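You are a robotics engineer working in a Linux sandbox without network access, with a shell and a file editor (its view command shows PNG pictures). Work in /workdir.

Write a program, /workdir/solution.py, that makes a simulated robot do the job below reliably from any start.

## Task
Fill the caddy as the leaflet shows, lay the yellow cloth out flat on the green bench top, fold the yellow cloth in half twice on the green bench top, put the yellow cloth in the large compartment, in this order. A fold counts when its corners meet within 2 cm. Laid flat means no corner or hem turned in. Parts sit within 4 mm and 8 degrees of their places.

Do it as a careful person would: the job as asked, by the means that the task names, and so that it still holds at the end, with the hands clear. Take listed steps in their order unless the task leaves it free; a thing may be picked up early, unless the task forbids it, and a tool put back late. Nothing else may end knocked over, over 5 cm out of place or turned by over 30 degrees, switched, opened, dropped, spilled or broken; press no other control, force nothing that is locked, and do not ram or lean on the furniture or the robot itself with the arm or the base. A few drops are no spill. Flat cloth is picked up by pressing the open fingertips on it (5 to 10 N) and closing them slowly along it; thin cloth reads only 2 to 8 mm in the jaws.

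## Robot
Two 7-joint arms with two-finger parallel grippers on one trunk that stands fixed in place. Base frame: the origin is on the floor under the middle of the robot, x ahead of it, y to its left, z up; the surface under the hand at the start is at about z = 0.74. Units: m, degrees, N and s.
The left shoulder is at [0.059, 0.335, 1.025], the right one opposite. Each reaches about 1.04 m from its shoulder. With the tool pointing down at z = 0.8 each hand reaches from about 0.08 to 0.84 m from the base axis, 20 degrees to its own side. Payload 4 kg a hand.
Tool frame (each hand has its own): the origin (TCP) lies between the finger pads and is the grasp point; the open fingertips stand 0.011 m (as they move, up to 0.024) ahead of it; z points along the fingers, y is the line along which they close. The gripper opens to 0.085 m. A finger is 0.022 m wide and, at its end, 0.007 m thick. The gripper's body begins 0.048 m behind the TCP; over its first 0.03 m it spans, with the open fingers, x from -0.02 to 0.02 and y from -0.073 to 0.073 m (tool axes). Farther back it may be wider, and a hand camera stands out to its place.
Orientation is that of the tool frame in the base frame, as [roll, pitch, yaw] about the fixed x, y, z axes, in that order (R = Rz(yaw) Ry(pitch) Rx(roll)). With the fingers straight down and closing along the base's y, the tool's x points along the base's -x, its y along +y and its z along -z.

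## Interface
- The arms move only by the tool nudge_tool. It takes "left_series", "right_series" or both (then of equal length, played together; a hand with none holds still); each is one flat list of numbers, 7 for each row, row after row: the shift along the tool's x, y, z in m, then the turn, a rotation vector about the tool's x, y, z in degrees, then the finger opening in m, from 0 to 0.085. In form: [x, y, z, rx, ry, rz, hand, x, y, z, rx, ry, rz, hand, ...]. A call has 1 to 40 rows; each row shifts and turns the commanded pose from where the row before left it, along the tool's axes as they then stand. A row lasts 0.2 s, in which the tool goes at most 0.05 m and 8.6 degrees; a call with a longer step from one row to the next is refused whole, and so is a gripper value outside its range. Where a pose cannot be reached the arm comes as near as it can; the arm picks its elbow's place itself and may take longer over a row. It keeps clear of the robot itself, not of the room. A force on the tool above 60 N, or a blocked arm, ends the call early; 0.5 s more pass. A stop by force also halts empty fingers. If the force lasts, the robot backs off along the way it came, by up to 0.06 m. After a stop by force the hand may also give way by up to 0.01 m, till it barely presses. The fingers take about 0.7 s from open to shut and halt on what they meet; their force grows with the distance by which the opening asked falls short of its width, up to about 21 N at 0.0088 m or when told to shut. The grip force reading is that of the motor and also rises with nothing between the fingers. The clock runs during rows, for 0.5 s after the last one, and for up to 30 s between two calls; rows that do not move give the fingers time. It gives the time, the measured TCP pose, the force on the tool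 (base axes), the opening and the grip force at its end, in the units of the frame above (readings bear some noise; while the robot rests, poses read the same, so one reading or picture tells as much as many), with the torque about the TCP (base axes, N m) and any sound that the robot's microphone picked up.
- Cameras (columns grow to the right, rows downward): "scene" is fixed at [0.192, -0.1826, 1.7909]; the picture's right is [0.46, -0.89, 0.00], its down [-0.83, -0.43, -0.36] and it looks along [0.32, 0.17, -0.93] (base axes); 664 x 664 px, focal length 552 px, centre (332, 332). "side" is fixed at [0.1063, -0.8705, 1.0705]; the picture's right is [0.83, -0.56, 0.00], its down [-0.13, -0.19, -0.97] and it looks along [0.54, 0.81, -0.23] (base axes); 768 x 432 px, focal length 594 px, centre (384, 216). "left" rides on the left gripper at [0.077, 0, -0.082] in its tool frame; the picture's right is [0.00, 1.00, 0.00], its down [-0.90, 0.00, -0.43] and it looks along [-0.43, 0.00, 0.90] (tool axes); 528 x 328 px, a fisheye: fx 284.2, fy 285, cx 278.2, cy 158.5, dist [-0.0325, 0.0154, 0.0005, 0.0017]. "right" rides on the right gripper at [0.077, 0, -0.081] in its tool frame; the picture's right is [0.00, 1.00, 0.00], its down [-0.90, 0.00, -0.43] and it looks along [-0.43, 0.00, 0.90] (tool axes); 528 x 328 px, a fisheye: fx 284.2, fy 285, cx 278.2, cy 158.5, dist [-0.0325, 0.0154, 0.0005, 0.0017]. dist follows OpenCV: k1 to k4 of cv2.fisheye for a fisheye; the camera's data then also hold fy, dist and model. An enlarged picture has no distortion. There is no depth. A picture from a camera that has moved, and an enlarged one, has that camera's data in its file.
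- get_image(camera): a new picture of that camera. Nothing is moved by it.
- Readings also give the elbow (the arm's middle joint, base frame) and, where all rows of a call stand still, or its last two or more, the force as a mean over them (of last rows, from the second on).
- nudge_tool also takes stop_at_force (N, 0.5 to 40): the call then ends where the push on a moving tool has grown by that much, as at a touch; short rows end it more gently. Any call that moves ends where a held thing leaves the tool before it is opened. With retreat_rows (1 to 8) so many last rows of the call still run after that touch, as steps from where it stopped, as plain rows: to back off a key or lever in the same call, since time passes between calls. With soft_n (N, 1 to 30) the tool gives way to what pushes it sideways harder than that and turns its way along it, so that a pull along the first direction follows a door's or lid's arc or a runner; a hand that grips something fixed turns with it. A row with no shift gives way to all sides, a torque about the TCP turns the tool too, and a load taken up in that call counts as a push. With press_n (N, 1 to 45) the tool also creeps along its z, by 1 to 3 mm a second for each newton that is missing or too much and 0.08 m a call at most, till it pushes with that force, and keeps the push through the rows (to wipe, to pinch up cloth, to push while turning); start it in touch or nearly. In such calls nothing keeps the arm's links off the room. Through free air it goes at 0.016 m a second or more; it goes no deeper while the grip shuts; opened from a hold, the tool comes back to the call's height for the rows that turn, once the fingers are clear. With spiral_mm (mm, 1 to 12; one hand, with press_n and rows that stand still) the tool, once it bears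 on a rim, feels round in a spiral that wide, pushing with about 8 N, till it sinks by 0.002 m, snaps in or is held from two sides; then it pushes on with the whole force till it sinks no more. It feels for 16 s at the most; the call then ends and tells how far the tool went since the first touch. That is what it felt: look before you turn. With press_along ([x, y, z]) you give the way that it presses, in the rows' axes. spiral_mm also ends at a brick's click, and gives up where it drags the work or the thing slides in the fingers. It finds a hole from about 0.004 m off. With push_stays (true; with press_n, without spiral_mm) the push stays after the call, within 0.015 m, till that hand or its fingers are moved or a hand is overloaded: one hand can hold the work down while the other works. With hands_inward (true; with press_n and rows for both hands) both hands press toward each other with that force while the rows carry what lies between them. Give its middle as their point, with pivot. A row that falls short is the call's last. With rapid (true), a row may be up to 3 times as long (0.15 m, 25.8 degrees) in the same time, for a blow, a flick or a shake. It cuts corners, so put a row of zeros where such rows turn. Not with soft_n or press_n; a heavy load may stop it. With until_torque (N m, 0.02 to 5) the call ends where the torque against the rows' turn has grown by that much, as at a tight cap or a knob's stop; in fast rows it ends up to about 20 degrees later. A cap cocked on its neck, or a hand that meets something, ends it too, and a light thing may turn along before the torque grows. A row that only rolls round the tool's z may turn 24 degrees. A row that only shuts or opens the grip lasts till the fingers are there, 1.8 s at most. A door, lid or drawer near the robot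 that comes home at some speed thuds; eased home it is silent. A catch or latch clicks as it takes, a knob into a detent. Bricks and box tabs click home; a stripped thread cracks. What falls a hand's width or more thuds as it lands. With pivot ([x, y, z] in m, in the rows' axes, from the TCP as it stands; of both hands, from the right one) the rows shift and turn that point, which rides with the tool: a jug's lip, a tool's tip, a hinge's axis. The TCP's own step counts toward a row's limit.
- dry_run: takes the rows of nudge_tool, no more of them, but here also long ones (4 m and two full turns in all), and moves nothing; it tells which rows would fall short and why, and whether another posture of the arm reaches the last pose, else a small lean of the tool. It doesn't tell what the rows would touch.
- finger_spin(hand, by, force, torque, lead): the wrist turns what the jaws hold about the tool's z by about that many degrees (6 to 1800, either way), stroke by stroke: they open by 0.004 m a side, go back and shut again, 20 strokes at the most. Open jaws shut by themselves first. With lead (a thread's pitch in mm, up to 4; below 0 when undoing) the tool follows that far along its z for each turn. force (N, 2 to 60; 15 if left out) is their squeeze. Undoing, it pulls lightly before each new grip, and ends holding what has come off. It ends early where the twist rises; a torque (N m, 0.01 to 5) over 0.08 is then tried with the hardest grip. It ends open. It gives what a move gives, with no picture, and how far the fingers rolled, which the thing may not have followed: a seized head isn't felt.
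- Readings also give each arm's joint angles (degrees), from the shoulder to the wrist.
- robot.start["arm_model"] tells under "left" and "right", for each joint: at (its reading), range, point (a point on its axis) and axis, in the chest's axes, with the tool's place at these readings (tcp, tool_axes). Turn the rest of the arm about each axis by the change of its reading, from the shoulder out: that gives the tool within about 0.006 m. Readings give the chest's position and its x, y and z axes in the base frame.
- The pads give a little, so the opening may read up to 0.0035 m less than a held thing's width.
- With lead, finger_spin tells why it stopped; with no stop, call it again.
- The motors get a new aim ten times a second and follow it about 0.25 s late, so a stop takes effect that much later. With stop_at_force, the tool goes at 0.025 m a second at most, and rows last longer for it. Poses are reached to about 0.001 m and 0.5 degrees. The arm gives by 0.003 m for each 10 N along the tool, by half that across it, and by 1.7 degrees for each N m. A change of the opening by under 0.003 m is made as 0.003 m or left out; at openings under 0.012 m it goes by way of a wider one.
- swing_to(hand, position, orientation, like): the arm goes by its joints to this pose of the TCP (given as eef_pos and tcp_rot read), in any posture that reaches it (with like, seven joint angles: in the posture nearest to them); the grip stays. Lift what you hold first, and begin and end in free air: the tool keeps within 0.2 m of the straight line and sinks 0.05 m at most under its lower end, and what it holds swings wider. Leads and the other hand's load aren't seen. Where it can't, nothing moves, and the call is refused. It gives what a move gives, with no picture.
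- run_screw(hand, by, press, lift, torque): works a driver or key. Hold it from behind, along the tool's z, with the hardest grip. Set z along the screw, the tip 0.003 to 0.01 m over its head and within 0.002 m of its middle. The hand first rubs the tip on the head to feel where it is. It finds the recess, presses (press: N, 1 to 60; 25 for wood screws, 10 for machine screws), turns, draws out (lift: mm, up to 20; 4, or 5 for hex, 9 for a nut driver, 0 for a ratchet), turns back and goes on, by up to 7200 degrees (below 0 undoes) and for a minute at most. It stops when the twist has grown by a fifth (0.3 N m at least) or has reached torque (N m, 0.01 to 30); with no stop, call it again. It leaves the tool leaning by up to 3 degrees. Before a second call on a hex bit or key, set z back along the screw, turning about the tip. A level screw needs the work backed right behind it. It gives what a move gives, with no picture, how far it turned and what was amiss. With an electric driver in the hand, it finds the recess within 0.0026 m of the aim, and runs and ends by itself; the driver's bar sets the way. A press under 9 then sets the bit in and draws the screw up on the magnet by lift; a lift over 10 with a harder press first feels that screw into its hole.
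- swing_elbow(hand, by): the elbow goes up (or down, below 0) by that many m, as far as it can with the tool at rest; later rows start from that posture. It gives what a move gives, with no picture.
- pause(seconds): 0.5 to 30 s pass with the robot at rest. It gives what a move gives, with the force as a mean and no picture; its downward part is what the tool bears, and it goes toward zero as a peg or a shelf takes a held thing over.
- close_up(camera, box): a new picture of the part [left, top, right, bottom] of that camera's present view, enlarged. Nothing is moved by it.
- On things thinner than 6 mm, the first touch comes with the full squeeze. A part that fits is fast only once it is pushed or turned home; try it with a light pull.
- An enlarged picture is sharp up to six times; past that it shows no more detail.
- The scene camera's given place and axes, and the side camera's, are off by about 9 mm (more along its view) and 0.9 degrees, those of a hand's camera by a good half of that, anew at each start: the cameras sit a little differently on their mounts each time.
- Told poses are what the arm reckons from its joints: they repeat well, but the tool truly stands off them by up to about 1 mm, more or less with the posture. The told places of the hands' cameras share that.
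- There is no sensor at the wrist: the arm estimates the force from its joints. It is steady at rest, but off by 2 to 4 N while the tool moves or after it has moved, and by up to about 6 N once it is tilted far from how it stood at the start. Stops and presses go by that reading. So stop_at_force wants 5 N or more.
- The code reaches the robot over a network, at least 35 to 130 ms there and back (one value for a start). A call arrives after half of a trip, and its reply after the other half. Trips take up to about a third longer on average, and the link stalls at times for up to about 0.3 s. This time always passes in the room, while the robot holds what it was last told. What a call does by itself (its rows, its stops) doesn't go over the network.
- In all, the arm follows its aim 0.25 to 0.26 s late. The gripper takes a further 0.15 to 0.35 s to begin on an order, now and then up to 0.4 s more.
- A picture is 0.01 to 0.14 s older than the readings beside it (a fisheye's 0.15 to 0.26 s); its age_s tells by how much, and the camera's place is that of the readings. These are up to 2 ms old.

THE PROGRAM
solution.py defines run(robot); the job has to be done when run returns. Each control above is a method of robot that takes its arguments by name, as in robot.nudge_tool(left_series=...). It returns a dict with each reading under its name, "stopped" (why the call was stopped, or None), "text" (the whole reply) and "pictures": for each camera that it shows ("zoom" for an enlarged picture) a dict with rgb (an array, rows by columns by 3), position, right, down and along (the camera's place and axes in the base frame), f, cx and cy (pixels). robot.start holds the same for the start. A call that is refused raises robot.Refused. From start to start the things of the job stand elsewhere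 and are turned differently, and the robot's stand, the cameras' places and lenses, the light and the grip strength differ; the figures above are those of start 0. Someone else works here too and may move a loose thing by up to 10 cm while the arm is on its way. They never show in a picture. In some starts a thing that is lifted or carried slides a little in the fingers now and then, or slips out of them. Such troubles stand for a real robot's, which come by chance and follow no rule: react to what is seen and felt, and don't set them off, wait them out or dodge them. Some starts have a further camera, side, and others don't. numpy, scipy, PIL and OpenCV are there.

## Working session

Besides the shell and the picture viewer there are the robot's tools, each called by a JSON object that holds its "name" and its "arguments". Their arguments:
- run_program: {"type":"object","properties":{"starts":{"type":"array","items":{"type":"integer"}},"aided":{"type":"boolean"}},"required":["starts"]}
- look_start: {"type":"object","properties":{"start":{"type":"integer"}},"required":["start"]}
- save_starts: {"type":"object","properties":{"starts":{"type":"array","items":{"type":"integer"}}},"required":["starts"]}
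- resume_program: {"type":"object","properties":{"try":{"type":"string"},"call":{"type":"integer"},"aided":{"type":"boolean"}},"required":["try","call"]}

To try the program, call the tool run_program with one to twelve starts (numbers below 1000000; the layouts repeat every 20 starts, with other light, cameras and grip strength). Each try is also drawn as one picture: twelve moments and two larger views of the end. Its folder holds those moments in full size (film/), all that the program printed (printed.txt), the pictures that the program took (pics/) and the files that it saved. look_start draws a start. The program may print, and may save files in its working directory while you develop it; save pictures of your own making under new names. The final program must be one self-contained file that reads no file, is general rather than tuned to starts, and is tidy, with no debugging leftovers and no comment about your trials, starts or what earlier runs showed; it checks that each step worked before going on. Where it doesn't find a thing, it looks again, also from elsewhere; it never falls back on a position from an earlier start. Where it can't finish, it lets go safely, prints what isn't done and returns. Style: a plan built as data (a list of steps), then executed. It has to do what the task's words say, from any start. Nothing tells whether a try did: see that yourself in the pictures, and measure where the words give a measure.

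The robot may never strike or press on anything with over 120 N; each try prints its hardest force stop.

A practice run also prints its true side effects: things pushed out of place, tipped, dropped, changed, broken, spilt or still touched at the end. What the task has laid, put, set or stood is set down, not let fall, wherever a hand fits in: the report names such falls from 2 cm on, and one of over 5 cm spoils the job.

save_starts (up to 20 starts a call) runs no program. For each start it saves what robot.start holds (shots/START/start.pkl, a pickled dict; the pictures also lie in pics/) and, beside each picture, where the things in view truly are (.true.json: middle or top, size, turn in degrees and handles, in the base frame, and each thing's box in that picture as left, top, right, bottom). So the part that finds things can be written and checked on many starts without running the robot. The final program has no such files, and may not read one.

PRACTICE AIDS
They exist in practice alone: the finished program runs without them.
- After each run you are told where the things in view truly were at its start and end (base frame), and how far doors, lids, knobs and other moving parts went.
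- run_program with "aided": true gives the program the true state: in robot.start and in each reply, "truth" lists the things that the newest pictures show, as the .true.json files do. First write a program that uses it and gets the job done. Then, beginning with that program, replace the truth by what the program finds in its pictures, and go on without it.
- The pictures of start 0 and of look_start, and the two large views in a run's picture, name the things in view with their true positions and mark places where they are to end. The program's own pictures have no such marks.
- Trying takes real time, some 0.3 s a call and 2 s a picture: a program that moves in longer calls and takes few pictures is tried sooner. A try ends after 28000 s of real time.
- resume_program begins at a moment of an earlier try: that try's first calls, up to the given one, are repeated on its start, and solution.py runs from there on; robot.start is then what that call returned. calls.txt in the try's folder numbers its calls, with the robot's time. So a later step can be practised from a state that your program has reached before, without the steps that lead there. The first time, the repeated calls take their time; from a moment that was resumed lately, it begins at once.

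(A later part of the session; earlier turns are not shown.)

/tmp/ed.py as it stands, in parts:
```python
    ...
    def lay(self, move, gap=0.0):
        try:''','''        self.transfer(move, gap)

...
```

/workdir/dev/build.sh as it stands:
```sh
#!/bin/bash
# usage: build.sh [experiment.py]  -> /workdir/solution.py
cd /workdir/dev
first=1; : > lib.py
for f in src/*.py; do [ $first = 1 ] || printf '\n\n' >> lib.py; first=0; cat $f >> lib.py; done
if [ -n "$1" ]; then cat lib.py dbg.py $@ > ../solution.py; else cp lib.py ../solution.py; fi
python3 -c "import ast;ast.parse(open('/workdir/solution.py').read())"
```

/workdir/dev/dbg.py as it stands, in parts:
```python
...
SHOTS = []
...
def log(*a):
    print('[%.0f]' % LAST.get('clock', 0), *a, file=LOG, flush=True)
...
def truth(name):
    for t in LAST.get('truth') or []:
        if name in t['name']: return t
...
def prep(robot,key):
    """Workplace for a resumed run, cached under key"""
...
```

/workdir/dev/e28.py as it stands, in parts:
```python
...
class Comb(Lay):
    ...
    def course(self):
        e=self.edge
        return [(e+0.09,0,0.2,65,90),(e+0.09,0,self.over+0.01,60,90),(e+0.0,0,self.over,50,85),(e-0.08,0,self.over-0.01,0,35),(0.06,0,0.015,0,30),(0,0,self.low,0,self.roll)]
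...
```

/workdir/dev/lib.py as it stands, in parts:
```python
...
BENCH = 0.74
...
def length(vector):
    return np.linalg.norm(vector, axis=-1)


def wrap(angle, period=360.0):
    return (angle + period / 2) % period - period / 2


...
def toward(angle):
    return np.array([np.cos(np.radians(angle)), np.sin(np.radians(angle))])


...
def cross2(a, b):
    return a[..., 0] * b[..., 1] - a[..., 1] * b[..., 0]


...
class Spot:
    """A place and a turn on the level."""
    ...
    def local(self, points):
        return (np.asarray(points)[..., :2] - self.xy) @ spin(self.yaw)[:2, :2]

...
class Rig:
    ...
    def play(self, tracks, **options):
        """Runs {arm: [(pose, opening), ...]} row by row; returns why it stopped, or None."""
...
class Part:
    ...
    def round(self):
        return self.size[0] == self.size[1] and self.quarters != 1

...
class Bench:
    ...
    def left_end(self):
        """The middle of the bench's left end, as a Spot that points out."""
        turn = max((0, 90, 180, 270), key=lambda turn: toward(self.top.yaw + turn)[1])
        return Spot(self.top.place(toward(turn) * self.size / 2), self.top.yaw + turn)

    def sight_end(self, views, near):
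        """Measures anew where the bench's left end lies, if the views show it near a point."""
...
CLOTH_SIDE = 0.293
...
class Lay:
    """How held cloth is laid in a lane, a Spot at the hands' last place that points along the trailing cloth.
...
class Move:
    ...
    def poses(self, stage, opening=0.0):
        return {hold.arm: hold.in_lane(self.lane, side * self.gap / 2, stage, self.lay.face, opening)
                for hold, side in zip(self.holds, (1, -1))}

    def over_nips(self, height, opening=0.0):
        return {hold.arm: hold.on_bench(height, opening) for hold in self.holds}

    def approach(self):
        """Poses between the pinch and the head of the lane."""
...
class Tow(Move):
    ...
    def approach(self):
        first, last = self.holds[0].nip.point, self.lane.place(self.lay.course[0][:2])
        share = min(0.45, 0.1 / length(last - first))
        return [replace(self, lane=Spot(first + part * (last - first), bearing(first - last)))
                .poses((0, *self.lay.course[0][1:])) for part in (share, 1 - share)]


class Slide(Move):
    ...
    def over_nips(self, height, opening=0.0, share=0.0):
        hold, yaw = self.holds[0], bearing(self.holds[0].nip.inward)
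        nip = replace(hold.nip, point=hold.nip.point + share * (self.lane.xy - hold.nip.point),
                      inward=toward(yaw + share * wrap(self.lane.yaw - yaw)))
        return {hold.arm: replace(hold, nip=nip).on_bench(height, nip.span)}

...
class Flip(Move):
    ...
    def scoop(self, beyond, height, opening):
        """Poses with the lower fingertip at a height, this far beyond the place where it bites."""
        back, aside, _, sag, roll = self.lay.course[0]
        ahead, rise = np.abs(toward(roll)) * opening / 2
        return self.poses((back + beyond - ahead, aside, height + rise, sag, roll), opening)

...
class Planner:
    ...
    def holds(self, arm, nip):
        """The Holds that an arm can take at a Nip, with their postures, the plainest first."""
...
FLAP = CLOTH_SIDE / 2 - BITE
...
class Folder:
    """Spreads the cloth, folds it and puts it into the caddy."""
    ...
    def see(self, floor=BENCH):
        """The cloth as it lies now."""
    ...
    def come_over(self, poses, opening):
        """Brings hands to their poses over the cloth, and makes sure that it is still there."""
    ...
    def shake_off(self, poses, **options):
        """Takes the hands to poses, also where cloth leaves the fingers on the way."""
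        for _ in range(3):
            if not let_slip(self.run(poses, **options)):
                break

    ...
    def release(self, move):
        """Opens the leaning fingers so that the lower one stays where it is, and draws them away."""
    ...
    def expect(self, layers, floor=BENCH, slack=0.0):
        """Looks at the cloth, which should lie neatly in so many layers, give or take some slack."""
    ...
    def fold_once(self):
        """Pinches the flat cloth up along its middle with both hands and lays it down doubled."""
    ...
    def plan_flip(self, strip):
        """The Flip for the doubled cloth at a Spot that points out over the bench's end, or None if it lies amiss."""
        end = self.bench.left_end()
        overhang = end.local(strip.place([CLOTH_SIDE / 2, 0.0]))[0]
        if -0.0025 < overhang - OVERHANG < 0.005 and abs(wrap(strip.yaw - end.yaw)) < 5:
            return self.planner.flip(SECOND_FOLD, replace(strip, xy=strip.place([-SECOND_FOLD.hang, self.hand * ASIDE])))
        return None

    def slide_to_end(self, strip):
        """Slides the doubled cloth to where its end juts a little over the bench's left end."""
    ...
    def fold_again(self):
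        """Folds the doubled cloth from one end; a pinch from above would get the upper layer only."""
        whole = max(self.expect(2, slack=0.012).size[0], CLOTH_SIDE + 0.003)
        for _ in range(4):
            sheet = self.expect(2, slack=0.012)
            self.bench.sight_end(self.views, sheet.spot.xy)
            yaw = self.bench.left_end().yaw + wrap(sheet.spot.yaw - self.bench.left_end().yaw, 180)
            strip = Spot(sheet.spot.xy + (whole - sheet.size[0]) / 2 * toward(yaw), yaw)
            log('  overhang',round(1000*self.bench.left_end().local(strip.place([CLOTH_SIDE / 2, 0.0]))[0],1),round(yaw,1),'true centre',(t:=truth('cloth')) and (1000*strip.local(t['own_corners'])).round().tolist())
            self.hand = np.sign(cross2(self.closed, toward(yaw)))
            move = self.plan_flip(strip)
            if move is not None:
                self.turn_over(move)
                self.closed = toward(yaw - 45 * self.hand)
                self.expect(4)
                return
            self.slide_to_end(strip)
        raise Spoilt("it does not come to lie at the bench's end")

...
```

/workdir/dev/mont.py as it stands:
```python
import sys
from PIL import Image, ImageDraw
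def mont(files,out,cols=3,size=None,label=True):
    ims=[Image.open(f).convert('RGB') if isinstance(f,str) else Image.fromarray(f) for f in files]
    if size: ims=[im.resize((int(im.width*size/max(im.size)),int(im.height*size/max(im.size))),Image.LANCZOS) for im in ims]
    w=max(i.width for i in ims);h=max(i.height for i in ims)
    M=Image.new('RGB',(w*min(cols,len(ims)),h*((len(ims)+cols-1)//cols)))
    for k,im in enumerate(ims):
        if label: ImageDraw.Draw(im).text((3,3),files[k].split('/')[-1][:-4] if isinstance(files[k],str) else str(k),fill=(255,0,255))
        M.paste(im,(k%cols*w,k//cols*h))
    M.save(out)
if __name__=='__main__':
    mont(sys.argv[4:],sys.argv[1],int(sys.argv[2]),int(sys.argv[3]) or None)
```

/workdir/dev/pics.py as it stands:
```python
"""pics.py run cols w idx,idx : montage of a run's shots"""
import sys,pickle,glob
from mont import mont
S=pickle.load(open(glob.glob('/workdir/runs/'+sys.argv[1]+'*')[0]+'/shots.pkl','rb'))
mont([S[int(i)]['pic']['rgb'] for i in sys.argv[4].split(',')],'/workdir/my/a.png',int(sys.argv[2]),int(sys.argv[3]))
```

View /workdir/my/a.png

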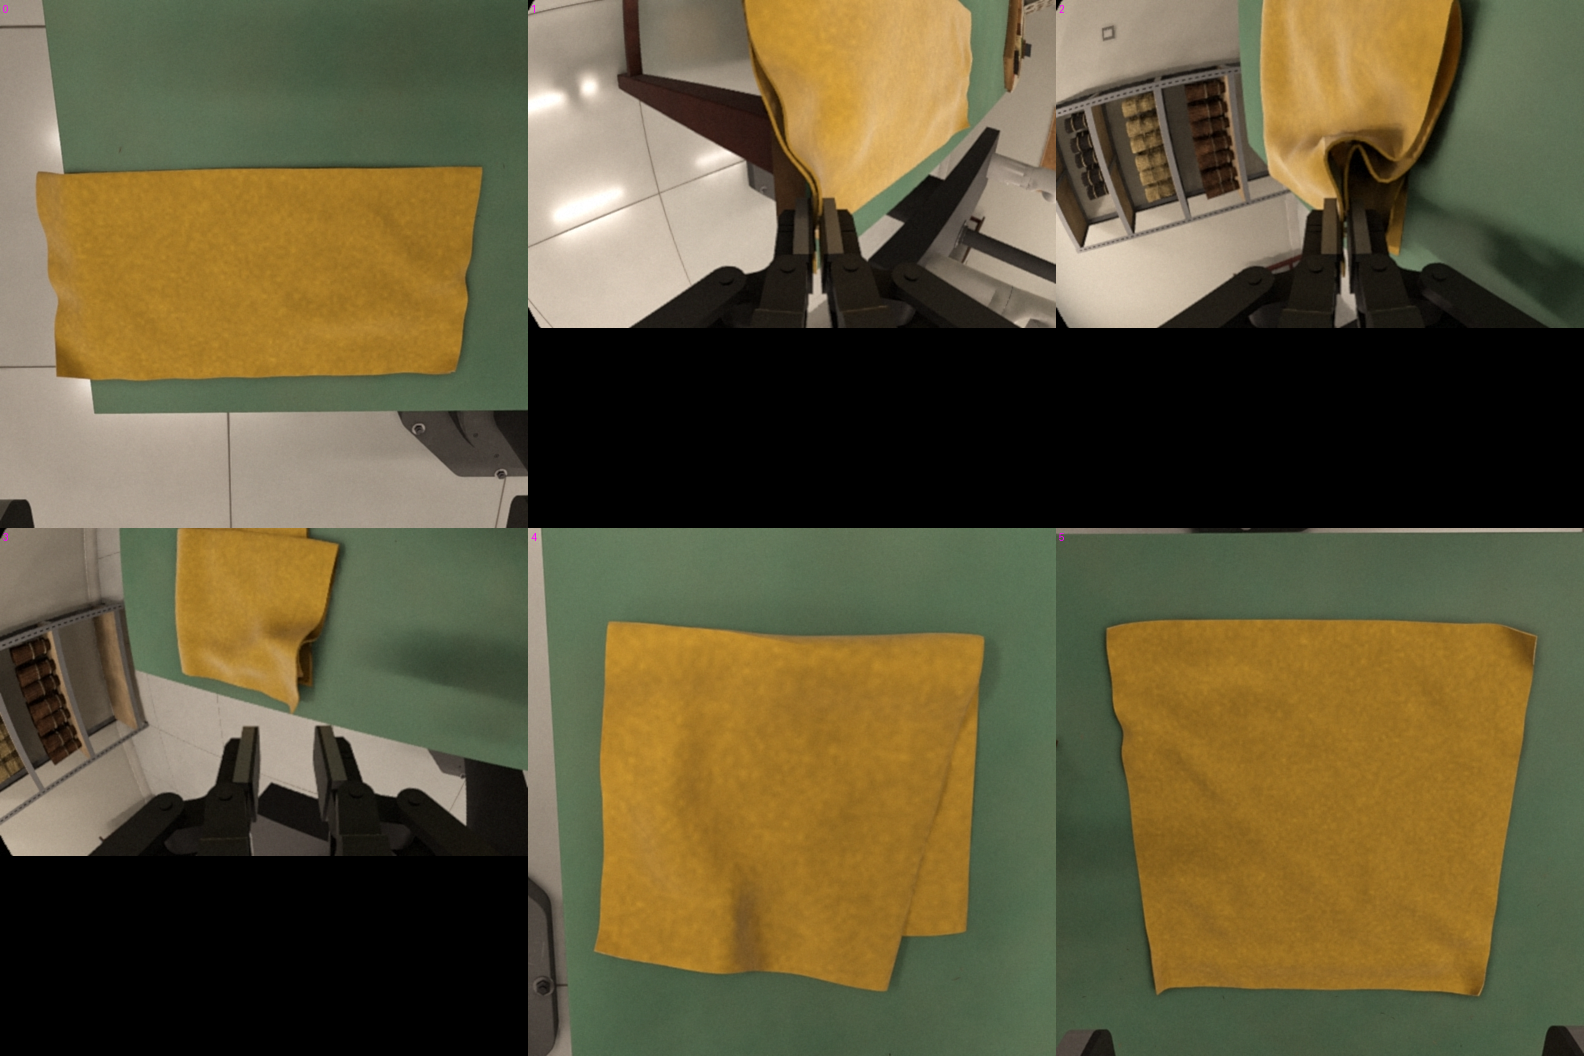

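```bash
cd /workdir/dev; cat > c47.py <<'E'
def report(robot,tag,lane):
    robot.get_image(camera='scene'); t=truth('cloth'); c=np.array(t['own_corners']); q=np.int32(np.round(1000*np.c_[lane.local(c),c[:,2]-BENCH]))
    log(tag,q.tolist(),'xy',int(max(length((p-r)[:2]) for p in q for r in q)),'3d',int(max(length(p-r) for p in q for r in q)),'top',round(1000*(t['top_z']-BENCH)),'shot',len(SHOTS))
def second(trail=0.0,lag=0,flat=1.0,h=0.024,roll=58):
    st=[]
    for a in range(20,161,20):
        side=trail*np.interp(a,(0,60,120,160,180),(0,0.3,1,0.6,0))
        r=np.sqrt(FLAP**2-side**2)
        st.append((FLAP+r*toward(a)[0],side,0.004+flat*r*toward(a)[1],0,max(-45,min(a-90-lag,roll))))
    return Lay(FLAP,CLOTH_SIDE/2,face=-1,lift=0.014,course=((2*FLAP,0,0.012,0,-45),*st,(0,0,h,0,roll)))
def grab(F,move):
    arm, span, height = move.holds[0].arm, move.holds[0].nip.span, move.lay.course[0][2]
    F.run(*move.approach(), speed=0.1, still=1); F.run(move.scoop(0.0, height, span), speed=0.06, still=2)
    openings = [span, span, *np.linspace(span, 0.0, 9), 0.0, 0.0, 0.0, 0.0]
    F.rig.play({arm: [(move.scoop(0.0, height, now)[arm], next_) for now, next_ in zip(openings, openings[2:])]})
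def ungrab(F,move):
    arm, span, height = move.holds[0].arm, move.holds[0].nip.span, move.lay.course[0][2]
    openings = [0,0, *np.linspace(0.0,span, 7), span,span]
    F.rig.play({arm: [(move.scoop(0.0, height, now)[arm], next_) for now, next_ in zip(openings, openings[2:])]})
    for p in move.approach()[::-1]: F.shake_off(p,speed=0.08)
def to_end(F):
    whole = max(F.expect(2, slack=0.012).size[0], CLOTH_SIDE + 0.003)
    for _ in range(3):
        sheet = F.expect(2, slack=0.012); F.bench.sight_end(F.views, sheet.spot.xy)
        yaw = F.bench.left_end().yaw + wrap(sheet.spot.yaw - F.bench.left_end().yaw, 180)
        strip = Spot(sheet.spot.xy + (whole - sheet.size[0]) / 2 * toward(yaw), yaw)
        F.hand = np.sign(cross2(F.closed, toward(yaw)))
        if F.plan_flip(strip): return strip
        F.slide_to_end(strip)
E
cat > e47.py <<'E'
@exp
def run(robot):
    global ASIDE
    place=prep(robot,'154'); F=Folder(place); F.where=Spot(np.array([0.53,0.1]),90.0)
    F.fold_once(); strip=to_end(F); ref=replace(strip,xy=strip.place([-FLAP,0])); first=True
    trials=[(0.03,[dict(),dict(trail=-0.025*F.hand),dict(lag=30)]),(0.018,[dict(),dict(lag=30)]),(0.04,[dict(trail=-0.035*F.hand),dict(flat=0.65),dict(flat=0.65,trail=-0.03*F.hand)])]
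    for ASIDE,vs in trials:
        move=F.plan_flip(strip)
        if first: F.come_over(move.over_nips(0.07),0.06)
        first=False
        grab(F,move); report(robot,'aside %s gripped w %s'%(ASIDE,move.holds[0].arm.width),ref)
        for v in vs:
            m=replace(move,lay=second(**v))
            F.run(*[m.poses(s) for s in m.lay.course[1:]],speed=0.09,still=2); report(robot,'  down %s'%v,ref); robot.get_image(camera='left')
            if v is trials[-1][1][-1]: break
            F.run(*[move.poses(s) for s in move.lay.course[-2::-1]],speed=0.12,still=2); report(robot,'     back',ref)
        else: ungrab(F,move)
    F.release(m); report(robot,'released',ref); F.see()
E
./build.sh c47.py e47.py
```

```text
(no output)
```

{"name": "resume_program", "arguments": {"try": "145_start154", "call": 263, "aided": true}}

```text
start 154: the program ran to its end; ended at 856 s after 97 calls; force stops 0; side effects: none; picture: runs/148_start154/film.png
truly, at the start (base frame, m): wooden caddy middle [0.56, -0.269, 0.755], turned -118.0 degrees; divider middle [0.44, 0.359, 0.758], turned -98.0 degrees; cream shoe brush middle [0.553, 0.068, 0.759], turned 125.0 degrees; black shoe brush middle [0.518, 0.298, 0.759], turned -97.0 degrees; round dauber middle [0.484, 0.185, 0.758], turned 17.0 degrees; red wax tin middle [0.378, 0.358, 0.752], turned -162.0 degrees; yellow cloth middle [0.746, 0.346, 0.76], its own corners [[0.718, 0.352, 0.741], [0.755, 0.258, 0.742], [0.758, 0.422, 0.744], [0.704, 0.443, 0.742]], 26% lying open; green bench top top [0.68, 0.0, 0.74], turned -90.0 degrees; large compartment top [0.612, -0.297, 0.746], turned -118.0 degrees
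truly, at the end (base frame, m): wooden caddy middle [0.558, -0.268, 0.755], turned -118.0 degrees; divider middle [0.512, -0.242, 0.764], turned -118.0 degrees; cream shoe brush middle [0.493, -0.201, 0.765], turned 62.0 degrees; black shoe brush middle [0.448, -0.177, 0.765], turned -118.0 degrees; round dauber middle [0.448, -0.287, 0.764], turned -11.0 degrees; red wax tin middle [0.404, -0.263, 0.758], turned -168.0 degrees; yellow cloth middle [0.411, 0.47, 0.751], its own corners [[0.355, 0.437, 0.747], [0.351, 0.434, 0.741], [0.351, 0.531, 0.749], [0.35, 0.367, 0.741]], 26% lying open; green bench top top [0.68, 0.0, 0.74], turned -90.0 degrees; large compartment top [0.61, -0.295, 0.746], turned -118.0 degrees
```

```bash
cd /workdir/dev; tail -n +18 ../runs/148_start154/log.txt
```

```text
[689] expect 2 [294. 151.] lack 4 fill 0.968
[689]   end shift -0.5 32 err -1.0
[693]   astray 0
[702] aside 0.03 gripped w 0.0027 [[-15, 66, 17], [-18, 75, 1], [274, 70, 9], [261, 68, 31]] xy 292 3d 292 top 31 shot 11
[710]   down {} [[-16, 66, 15], [-18, 74, 1], [-5, 69, 39], [-19, 69, 20]] xy 14 3d 40 top 39 shot 12
[717]      back [[-14, 65, 18], [-18, 74, 1], [273, 70, 9], [260, 69, 30]] xy 291 3d 291 top 30 shot 14
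[725]   down {'trail': np.float64(-0.025)} [[-17, 67, 13], [-18, 75, 1], [-6, 69, 38], [-17, 68, 17]] xy 13 3d 39 top 38 shot 15
[732]      back [[-14, 65, 18], [-17, 75, 1], [274, 71, 9], [261, 70, 30]] xy 291 3d 291 top 30 shot 17
[740]   down {'lag': 30} [[-13, 70, 8], [-14, 76, 1], [-9, 69, 36], [-20, 66, 17]] xy 11 3d 36 top 40 shot 18
[747]      back [[-10, 67, 17], [-13, 77, 1], [273, 69, 7], [258, 64, 33]] xy 286 3d 286 top 33 shot 20
[760] aside 0.018 gripped w 0.0023 [[-5, 68, 17], [-8, 77, 1], [265, 53, -20], [260, 56, 40]] xy 274 3d 274 top 40 shot 21
[768]   down {} [[-3, 67, 19], [-6, 77, 1], [29, 63, 50], [-23, 61, 28]] xy 52 3d 61 top 50 shot 22
[775]      back [[-2, 68, 18], [-6, 77, 1], [151, 29, 3], [280, 59, 19]] xy 286 3d 287 top 26 shot 24
[784]   down {'lag': 30} [[-2, 68, 19], [-6, 77, 1], [163, 29, 4], [-16, 61, 40]] xy 181 3d 185 top 43 shot 25
[790]      back [[1, 69, 18], [-5, 77, 1], [178, 21, 1], [281, 58, 17]] xy 286 3d 287 top 30 shot 27
[804] aside 0.04 gripped w 0.0034 [[37, 66, 17], [26, 70, 1], [223, 43, 1], [276, 82, 17]] xy 250 3d 250 top 28 shot 28
[812]   down {'trail': np.float64(-0.035)} [[40, 83, 5], [33, 86, 1], [78, 112, 26], [-12, 82, 31]] xy 94 3d 95 top 48 shot 29
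[819]      back [[41, 79, 17], [34, 86, 1], [150, 93, 8], [273, 83, 22]] xy 239 3d 239 top 28 shot 31
[826]   down {'flat': 0.65} [[35, 82, 5], [33, 85, 1], [121, 85, 9], [-12, 83, 32]] xy 133 3d 134 top 50 shot 32
[833]      back [[39, 79, 17], [33, 85, 1], [143, 103, 10], [273, 83, 21]] xy 240 3d 240 top 28 shot 34
[840]   down {'flat': 0.65, 'trail': np.float64(-0.03)} [[36, 83, 6], [33, 86, 1], [131, 86, 9], [-12, 82, 30]] xy 143 3d 144 top 48 shot 35
[845] released [[36, 82, 7], [33, 86, 1], [130, 86, 9], [-34, 87, 1]] xy 164 3d 164 top 44 shot 37
[856] SEE 3 cover 0.25 size [172. 167.] lacks [226, 179, 159, 155]  | open 0.26 top 0.784 d 8 97 164 70 94 67
```

```bash
cd /workdir/dev; python3 pics.py 148 3 640 12,15,18,22,11,13
```

```text
(no output)
```

View /workdir/my/a.png

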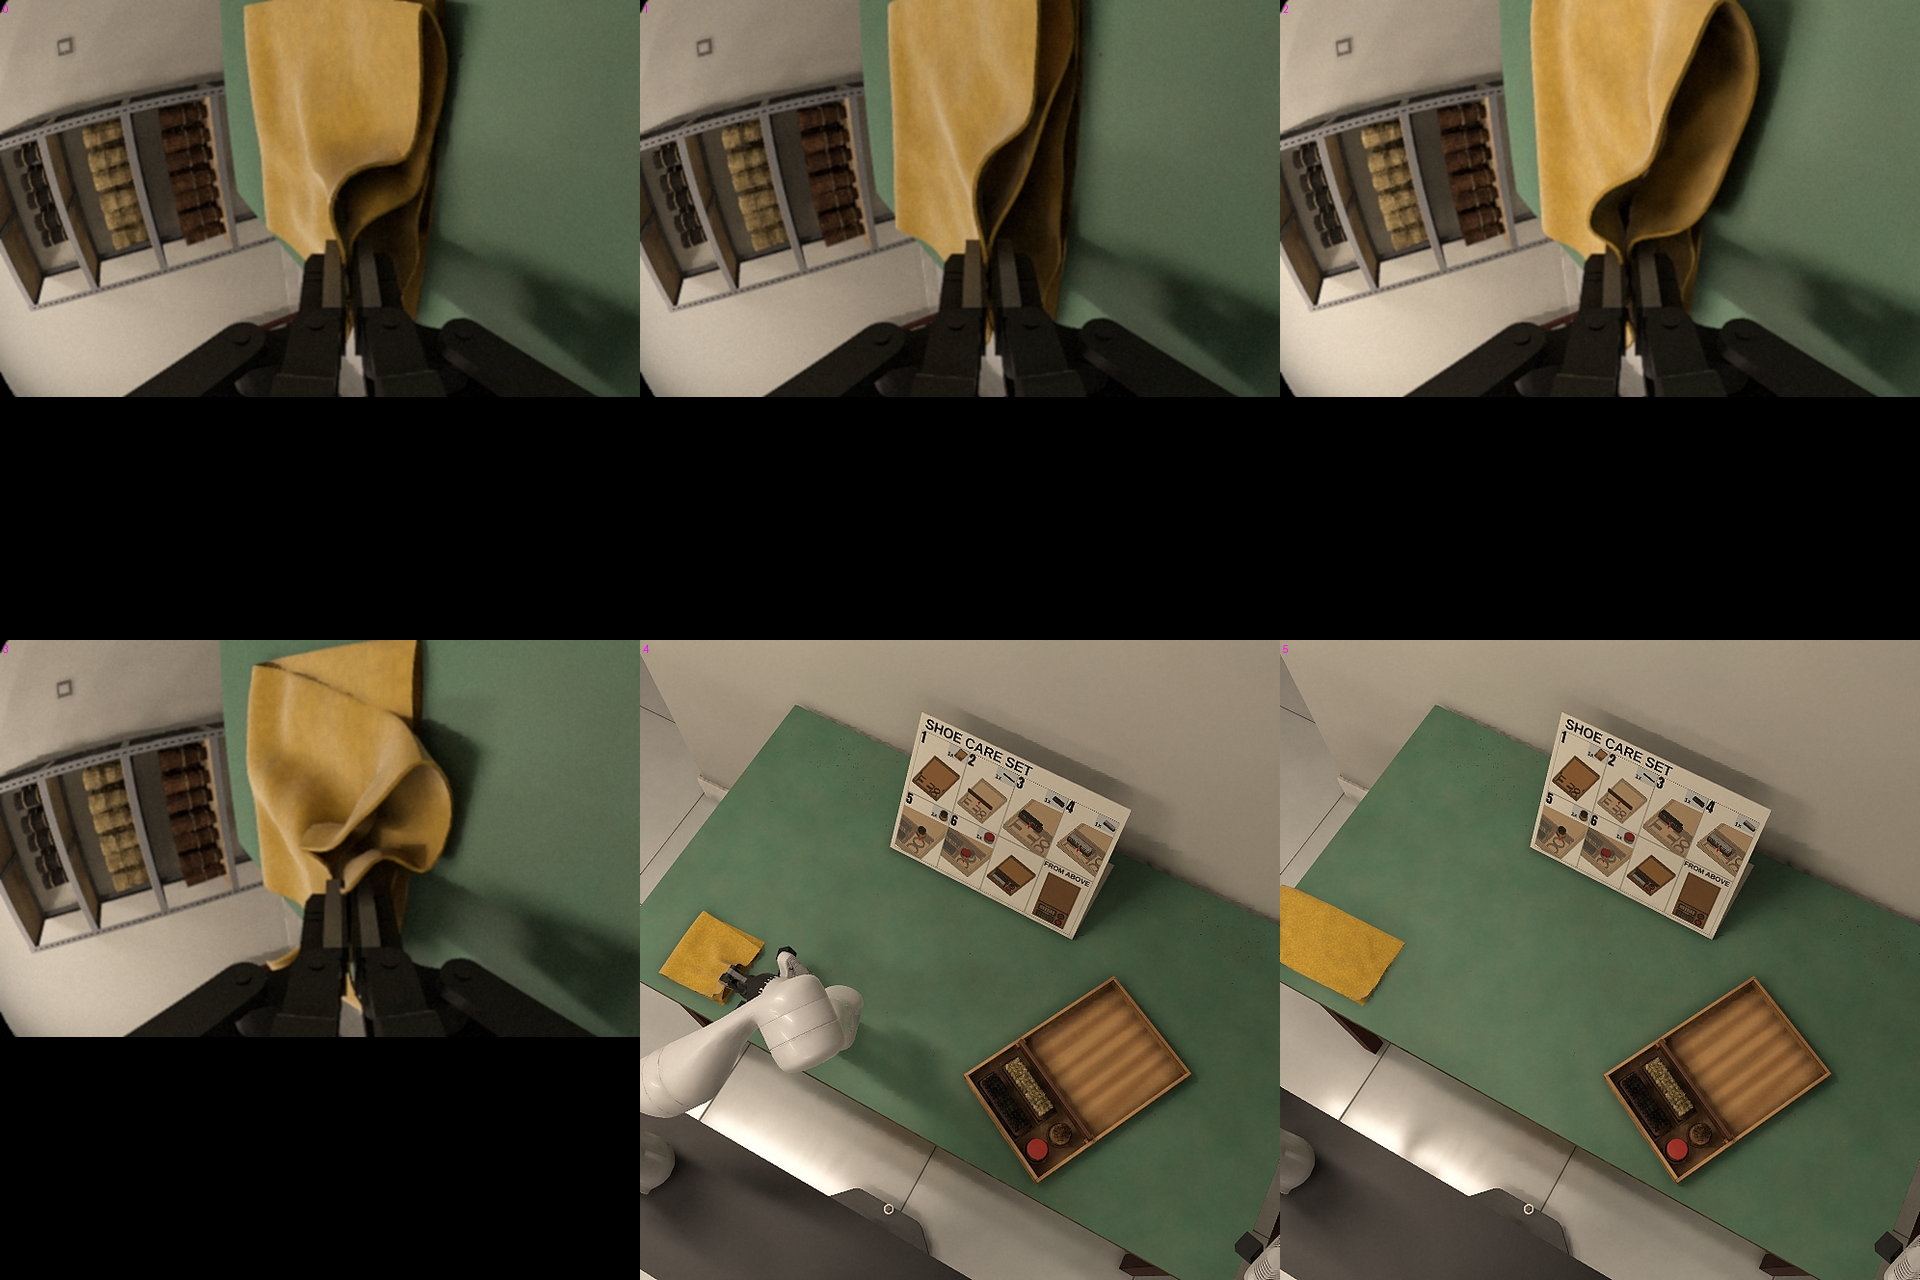

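```bash
cd /workdir/dev; python3 gal2.py 4 145_start150:17,18,19 145_start159:13,14,15,16 145_start158:23 145_start149:16,17 145_start151:15,16 145_start152:12,13 145_start153:21,22; grep -h -A3 "^\[.*move \[('\(right\|left\)'" ../runs/145_start1{49,50,51,52,53,58,59}/log.txt | grep -A3 "face 1" | grep -v "astray\|--" | tail -40
```

```text
[972]   lifted [] [0.0043]
[695] move [('left', -1, 0, [0.579, 0.272]), ('right', -1, 0, [0.575, 0.016])] 0.262 [0.54 0.2 ] -24 face 1
[708]   dry every row is in reach
[722]   gathered [0.0025, 0.0065] [0.0025, 0.0025]
[835] move [('right', 1, 0, [0.512, -0.045])] 0.0 [ 0.6939 -0.3989] 477 face 1
[852]   gathered [0.0037] [0.0037]
[853]   lifted [] [0.0037]
[518] move [('right', 1, 0, [0.467, 0.145]), ('left', 1, 0, [0.455, 0.4])] 0.262 [0.48 0.14] 168 face 1
[531]   dry every row is in reach
[544]   gathered [0.0025, 0.004] [0.0025, 0.0025]
[952] move [('left', -1, 0, [0.504, 0.279]), ('right', -1, 0, [0.485, 0.024])] 0.262 [0.46 0.26] -36 face 1
[965]   dry every row is in reach
[975]   gathered [0.0025, 0.0025] [0.0025, 0.0025]
[1094] move [('right', 1, 0, [0.44, -0.013])] 0.0 [ 0.6429 -0.2714] 488 face 1
[1111]   gathered [0.0035] [0.0035]
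[1112]   lifted [] [0.0035]
[1237] move [('right', 1, 0, [0.426, -0.025]), ('left', 1, 0, [0.479, 0.226])] 0.262 [0.48 0.02] 180 face 1
[1252]   dry every row is in reach
[1266]   gathered [0.0025, 0.0047] [0.0025, 0.0025]
[1391] move [('right', 1, 0, [0.489, -0.12])] 0.0 [ 0.4007 -0.5201] 437 face 1
[1408]   gathered [0.0053] [0.002]
[1408]   lifted [] [0.002]
[1428] move [('right', 1, 0, [0.493, -0.111])] 0.0 [ 0.4008 -0.5197] 437 face 1
[1445]   gathered [0.0025] [0.0025]
[1445]   lifted [] [0.0025]
[685] move [('left', 1, 0, [0.52, 0.245]), ('right', 1, 0, [0.508, -0.01])] 0.262 [0.46 0.05] 36 face 1
[699]   dry every row is in reach
[714]   gathered [0.0022, 0.0056] [0.0019, 0.0022]
[847] move [('right', 1, 0, [0.513, -0.019])] 0.0 [ 0.5909 -0.4148] 462 face 1
[864]   gathered [0.0015] [0.0015]
[864]   lifted [] [0.0015]
[886] move [('right', 1, 0, [0.508, -0.011])] 0.0 [ 0.5911 -0.4149] 462 face 1
[903]   gathered [0.0019] [0.0019]
[903]   lifted [] [0.0019]
[925] move [('right', 1, 0, [0.51, -0.004])] 0.0 [ 0.5908 -0.4149] 462 face 1
[942]   gathered [0.003] [0.003]
[944]   lifted [] [0.003]
[1482] move [('left', 1, 0, [0.501, 0.175]), ('right', 1, 0, [0.506, -0.081])] 0.262 [0.46 0.05] 36 face 1
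[1498]   dry every row is in reach
[1505] Traceback (most recent call last):
```

View /workdir/my/a.png

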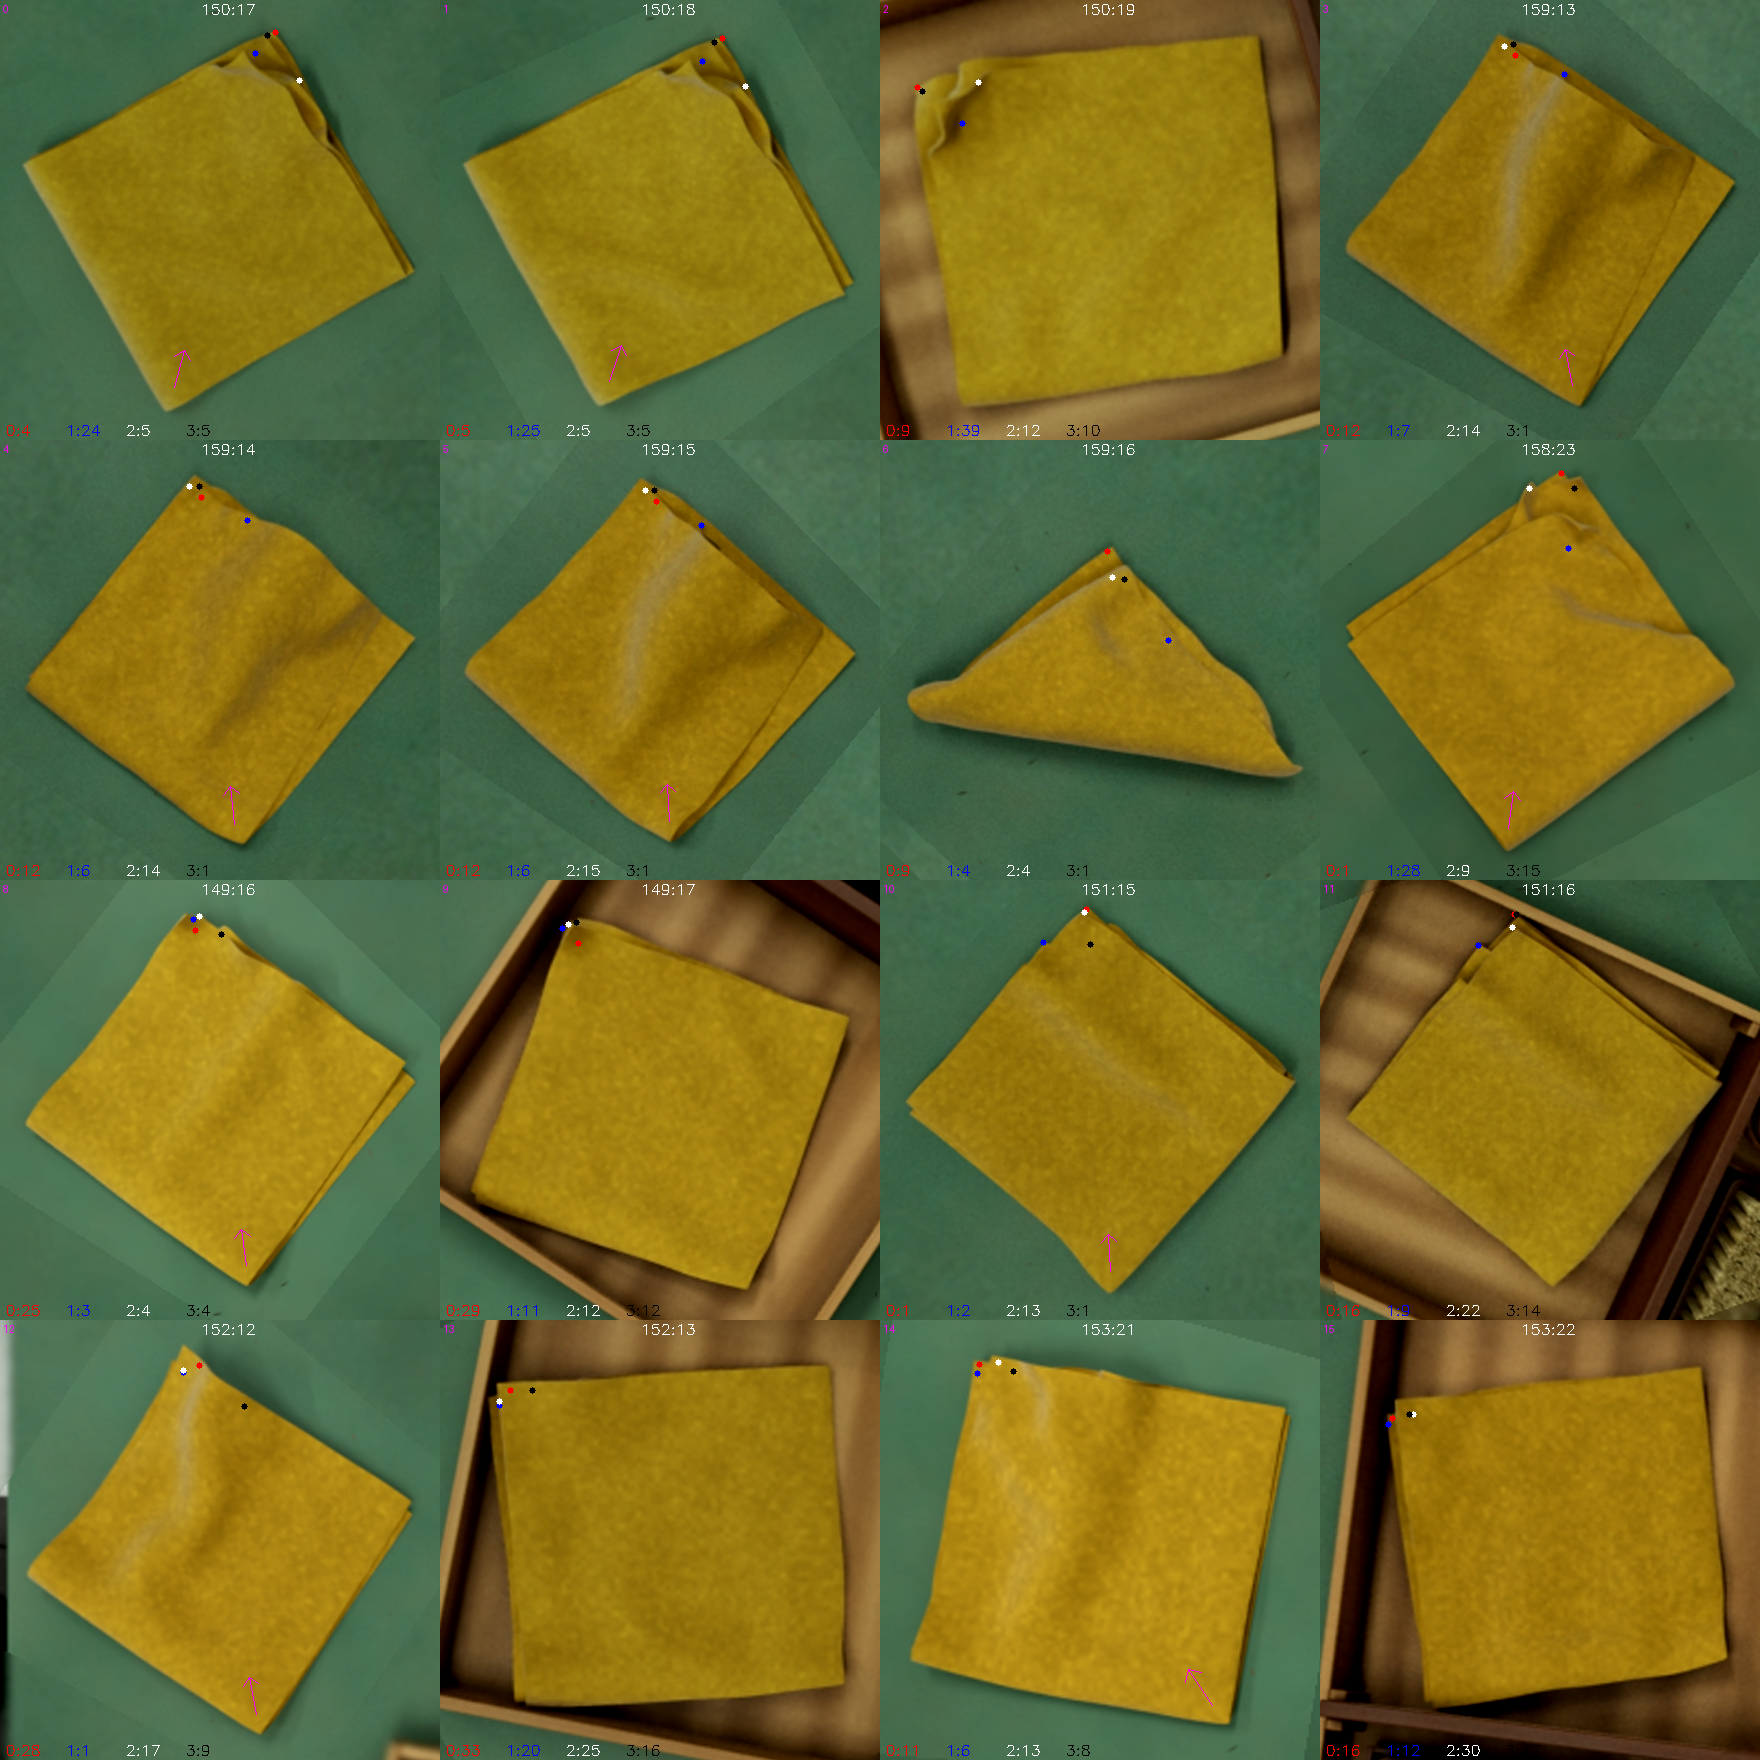

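```bash
cd /workdir/dev; cat stows.py; sed -n '/\[925\] move/,/SPOILT/p' ../runs/145_start159/log.txt; python3 stows.py '1[0-4]*' 2>&1 | tail -60
```

```text
import pickle,sys,glob,numpy as np
from lib import *
for d in sorted(sum((glob.glob('/workdir/runs/'+a) for a in sys.argv[1:]),[])):
    try: S,M=pickle.load(open(d+'/sheets.pkl','rb'))
    except Exception: continue
    for i,s in enumerate(S[:-1]):
        t,u=s['truth'],S[i+1]['truth']
        if not t or not u: continue
        c,e=np.array(t['own_corners']),np.array(u['own_corners'])
        mv=[m for m in M if s['n']<=m[0]<S[i+1]['n']]
        if len(mv) and e[:,2].min()>0.7455 and np.ptp(c[:,:2],axis=0).max()<0.05 and np.ptp(e[:,:2],axis=0).max()<0.06:
            _,nips,xy,yaw=mv[-1]; p,inw=nips[0]
            g=lambda c:round(1000*max(length(a-b) for a in c for b in c))
            sp=bounding(S[i+1]['line'])[0]
            print(d[14:],'before',round(wrap(bearing(c[:,:2].mean(0)-p)-bearing(inw))),'after',round(wrap(bearing(e[:,:2].mean(0)-xy)-yaw)),'len',round(1000*length(e[:,:2].mean(0)-xy)),'bend',round(wrap(bearing(inw)-yaw)),'centre',(Spot(xy,yaw).local(sp.xy)*1000).round(),'gap',g(c),g(e),'chir',round(wrap(bearing(inw)-90)))
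[925] move [('right', 1, 0, [0.51, -0.004])] 0.0 [ 0.5908 -0.4149] 462 face 1
[935]   astray 0
[942]   gathered [0.003] [0.003]
[944]   lifted [] [0.003]
[955] MISHAP put the cloth in the large compartment it slipped out of the fingers
[959]   relax right [-38.  15.  11.  95.  -3.  71. 120.]
[967] caddy ([1.3, 0.2], -0.44)
[975] SEE 16 cover 0.13 size [204. 103.] lacks [277, 215, 210, 208]  | open 0.14 top 0.777 d 57 44 7 19 15 40
[975] expect 4 [204. 103.] lack 85 fill 0.546
[975] SPOILT it does not lie as it should
118_start46 before -1 after 13 len 183 bend 2 centre [76. 20.] gap 13 9 chir 43
120_start113 before 0 after 8 len 179 bend 12 centre [76. 11.] gap 17 18 chir 50
120_start114 before 0 after -16 len 173 bend -63 centre [ 77. -25.] gap 31 44 chir -45
120_start117 before 1 after -10 len 177 bend -21 centre [ 81. -13.] gap 26 44 chir -47
120_start118 before 0 after -5 len 178 bend -36 centre [ 78. -12.] gap 14 22 chir -49
120_start120 before -1 after 2 len 177 bend 81 centre [77.  1.] gap 18 16 chir 43
120_start123 before -2 after 11 len 184 bend 10 centre [82. 15.] gap 20 14 chir 33
123_start46 before -1 after 14 len 186 bend 1 centre [83. 27.] gap 13 13 chir 42
125_start124 before 4 after -13 len 185 bend -69 centre [ 82. -21.] gap 42 19 chir -42
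125_start125 before 0 after -7 len 179 bend 56 centre [ 80. -12.] gap 16 21 chir 45
125_start127 before 1 after -18 len 181 bend -98 centre [ 77. -25.] gap 26 24 chir -44
125_start133 before 1 after 8 len 176 bend 7 centre [74. 12.] gap 15 16 chir 45
125_start134 before -1 after 15 len 175 bend 24 centre [77. 26.] gap 20 17 chir 42
135_start137 before 0 after -19 len 179 bend -9 centre [ 74. -29.] gap 7 8 chir -35
135_start140 before 0 after -3 len 174 bend -3 centre [74. -7.] gap 22 19 chir -41
135_start146 before 1 after 4 len 180 bend -79 centre [79.  9.] gap 20 24 chir -38
135_start147 before 0 after -12 len 175 bend -95 centre [ 73. -20.] gap 23 24 chir -42
141_start46 before 0 after -4 len 179 bend -6 centre [78. -5.] gap 16 21 chir 35
145_start149 before 0 after 14 len 182 bend -4 centre [83. 22.] gap 25 21 chir 8
145_start150 before -1 after -1 len 166 bend -72 centre [78. -3.] gap 32 39 chir -18
145_start151 before 3 after -14 len 180 bend -17 centre [ 79. -31.] gap 29 27 chir 3
145_start152 before -2 after 21 len 176 bend -16 centre [79. 31.] gap 39 20 chir 11
145_start153 before -1 after 15 len 182 bend -4 centre [86. 32.] gap 17 22 chir 34
145_start153 before -120 after 60 len 88 bend -90 centre [16. 12.] gap 22 24 chir -176
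145_start154 before 1 after 0 len 164 bend -3 centre [75.  2.] gap 54 54 chir 15
```

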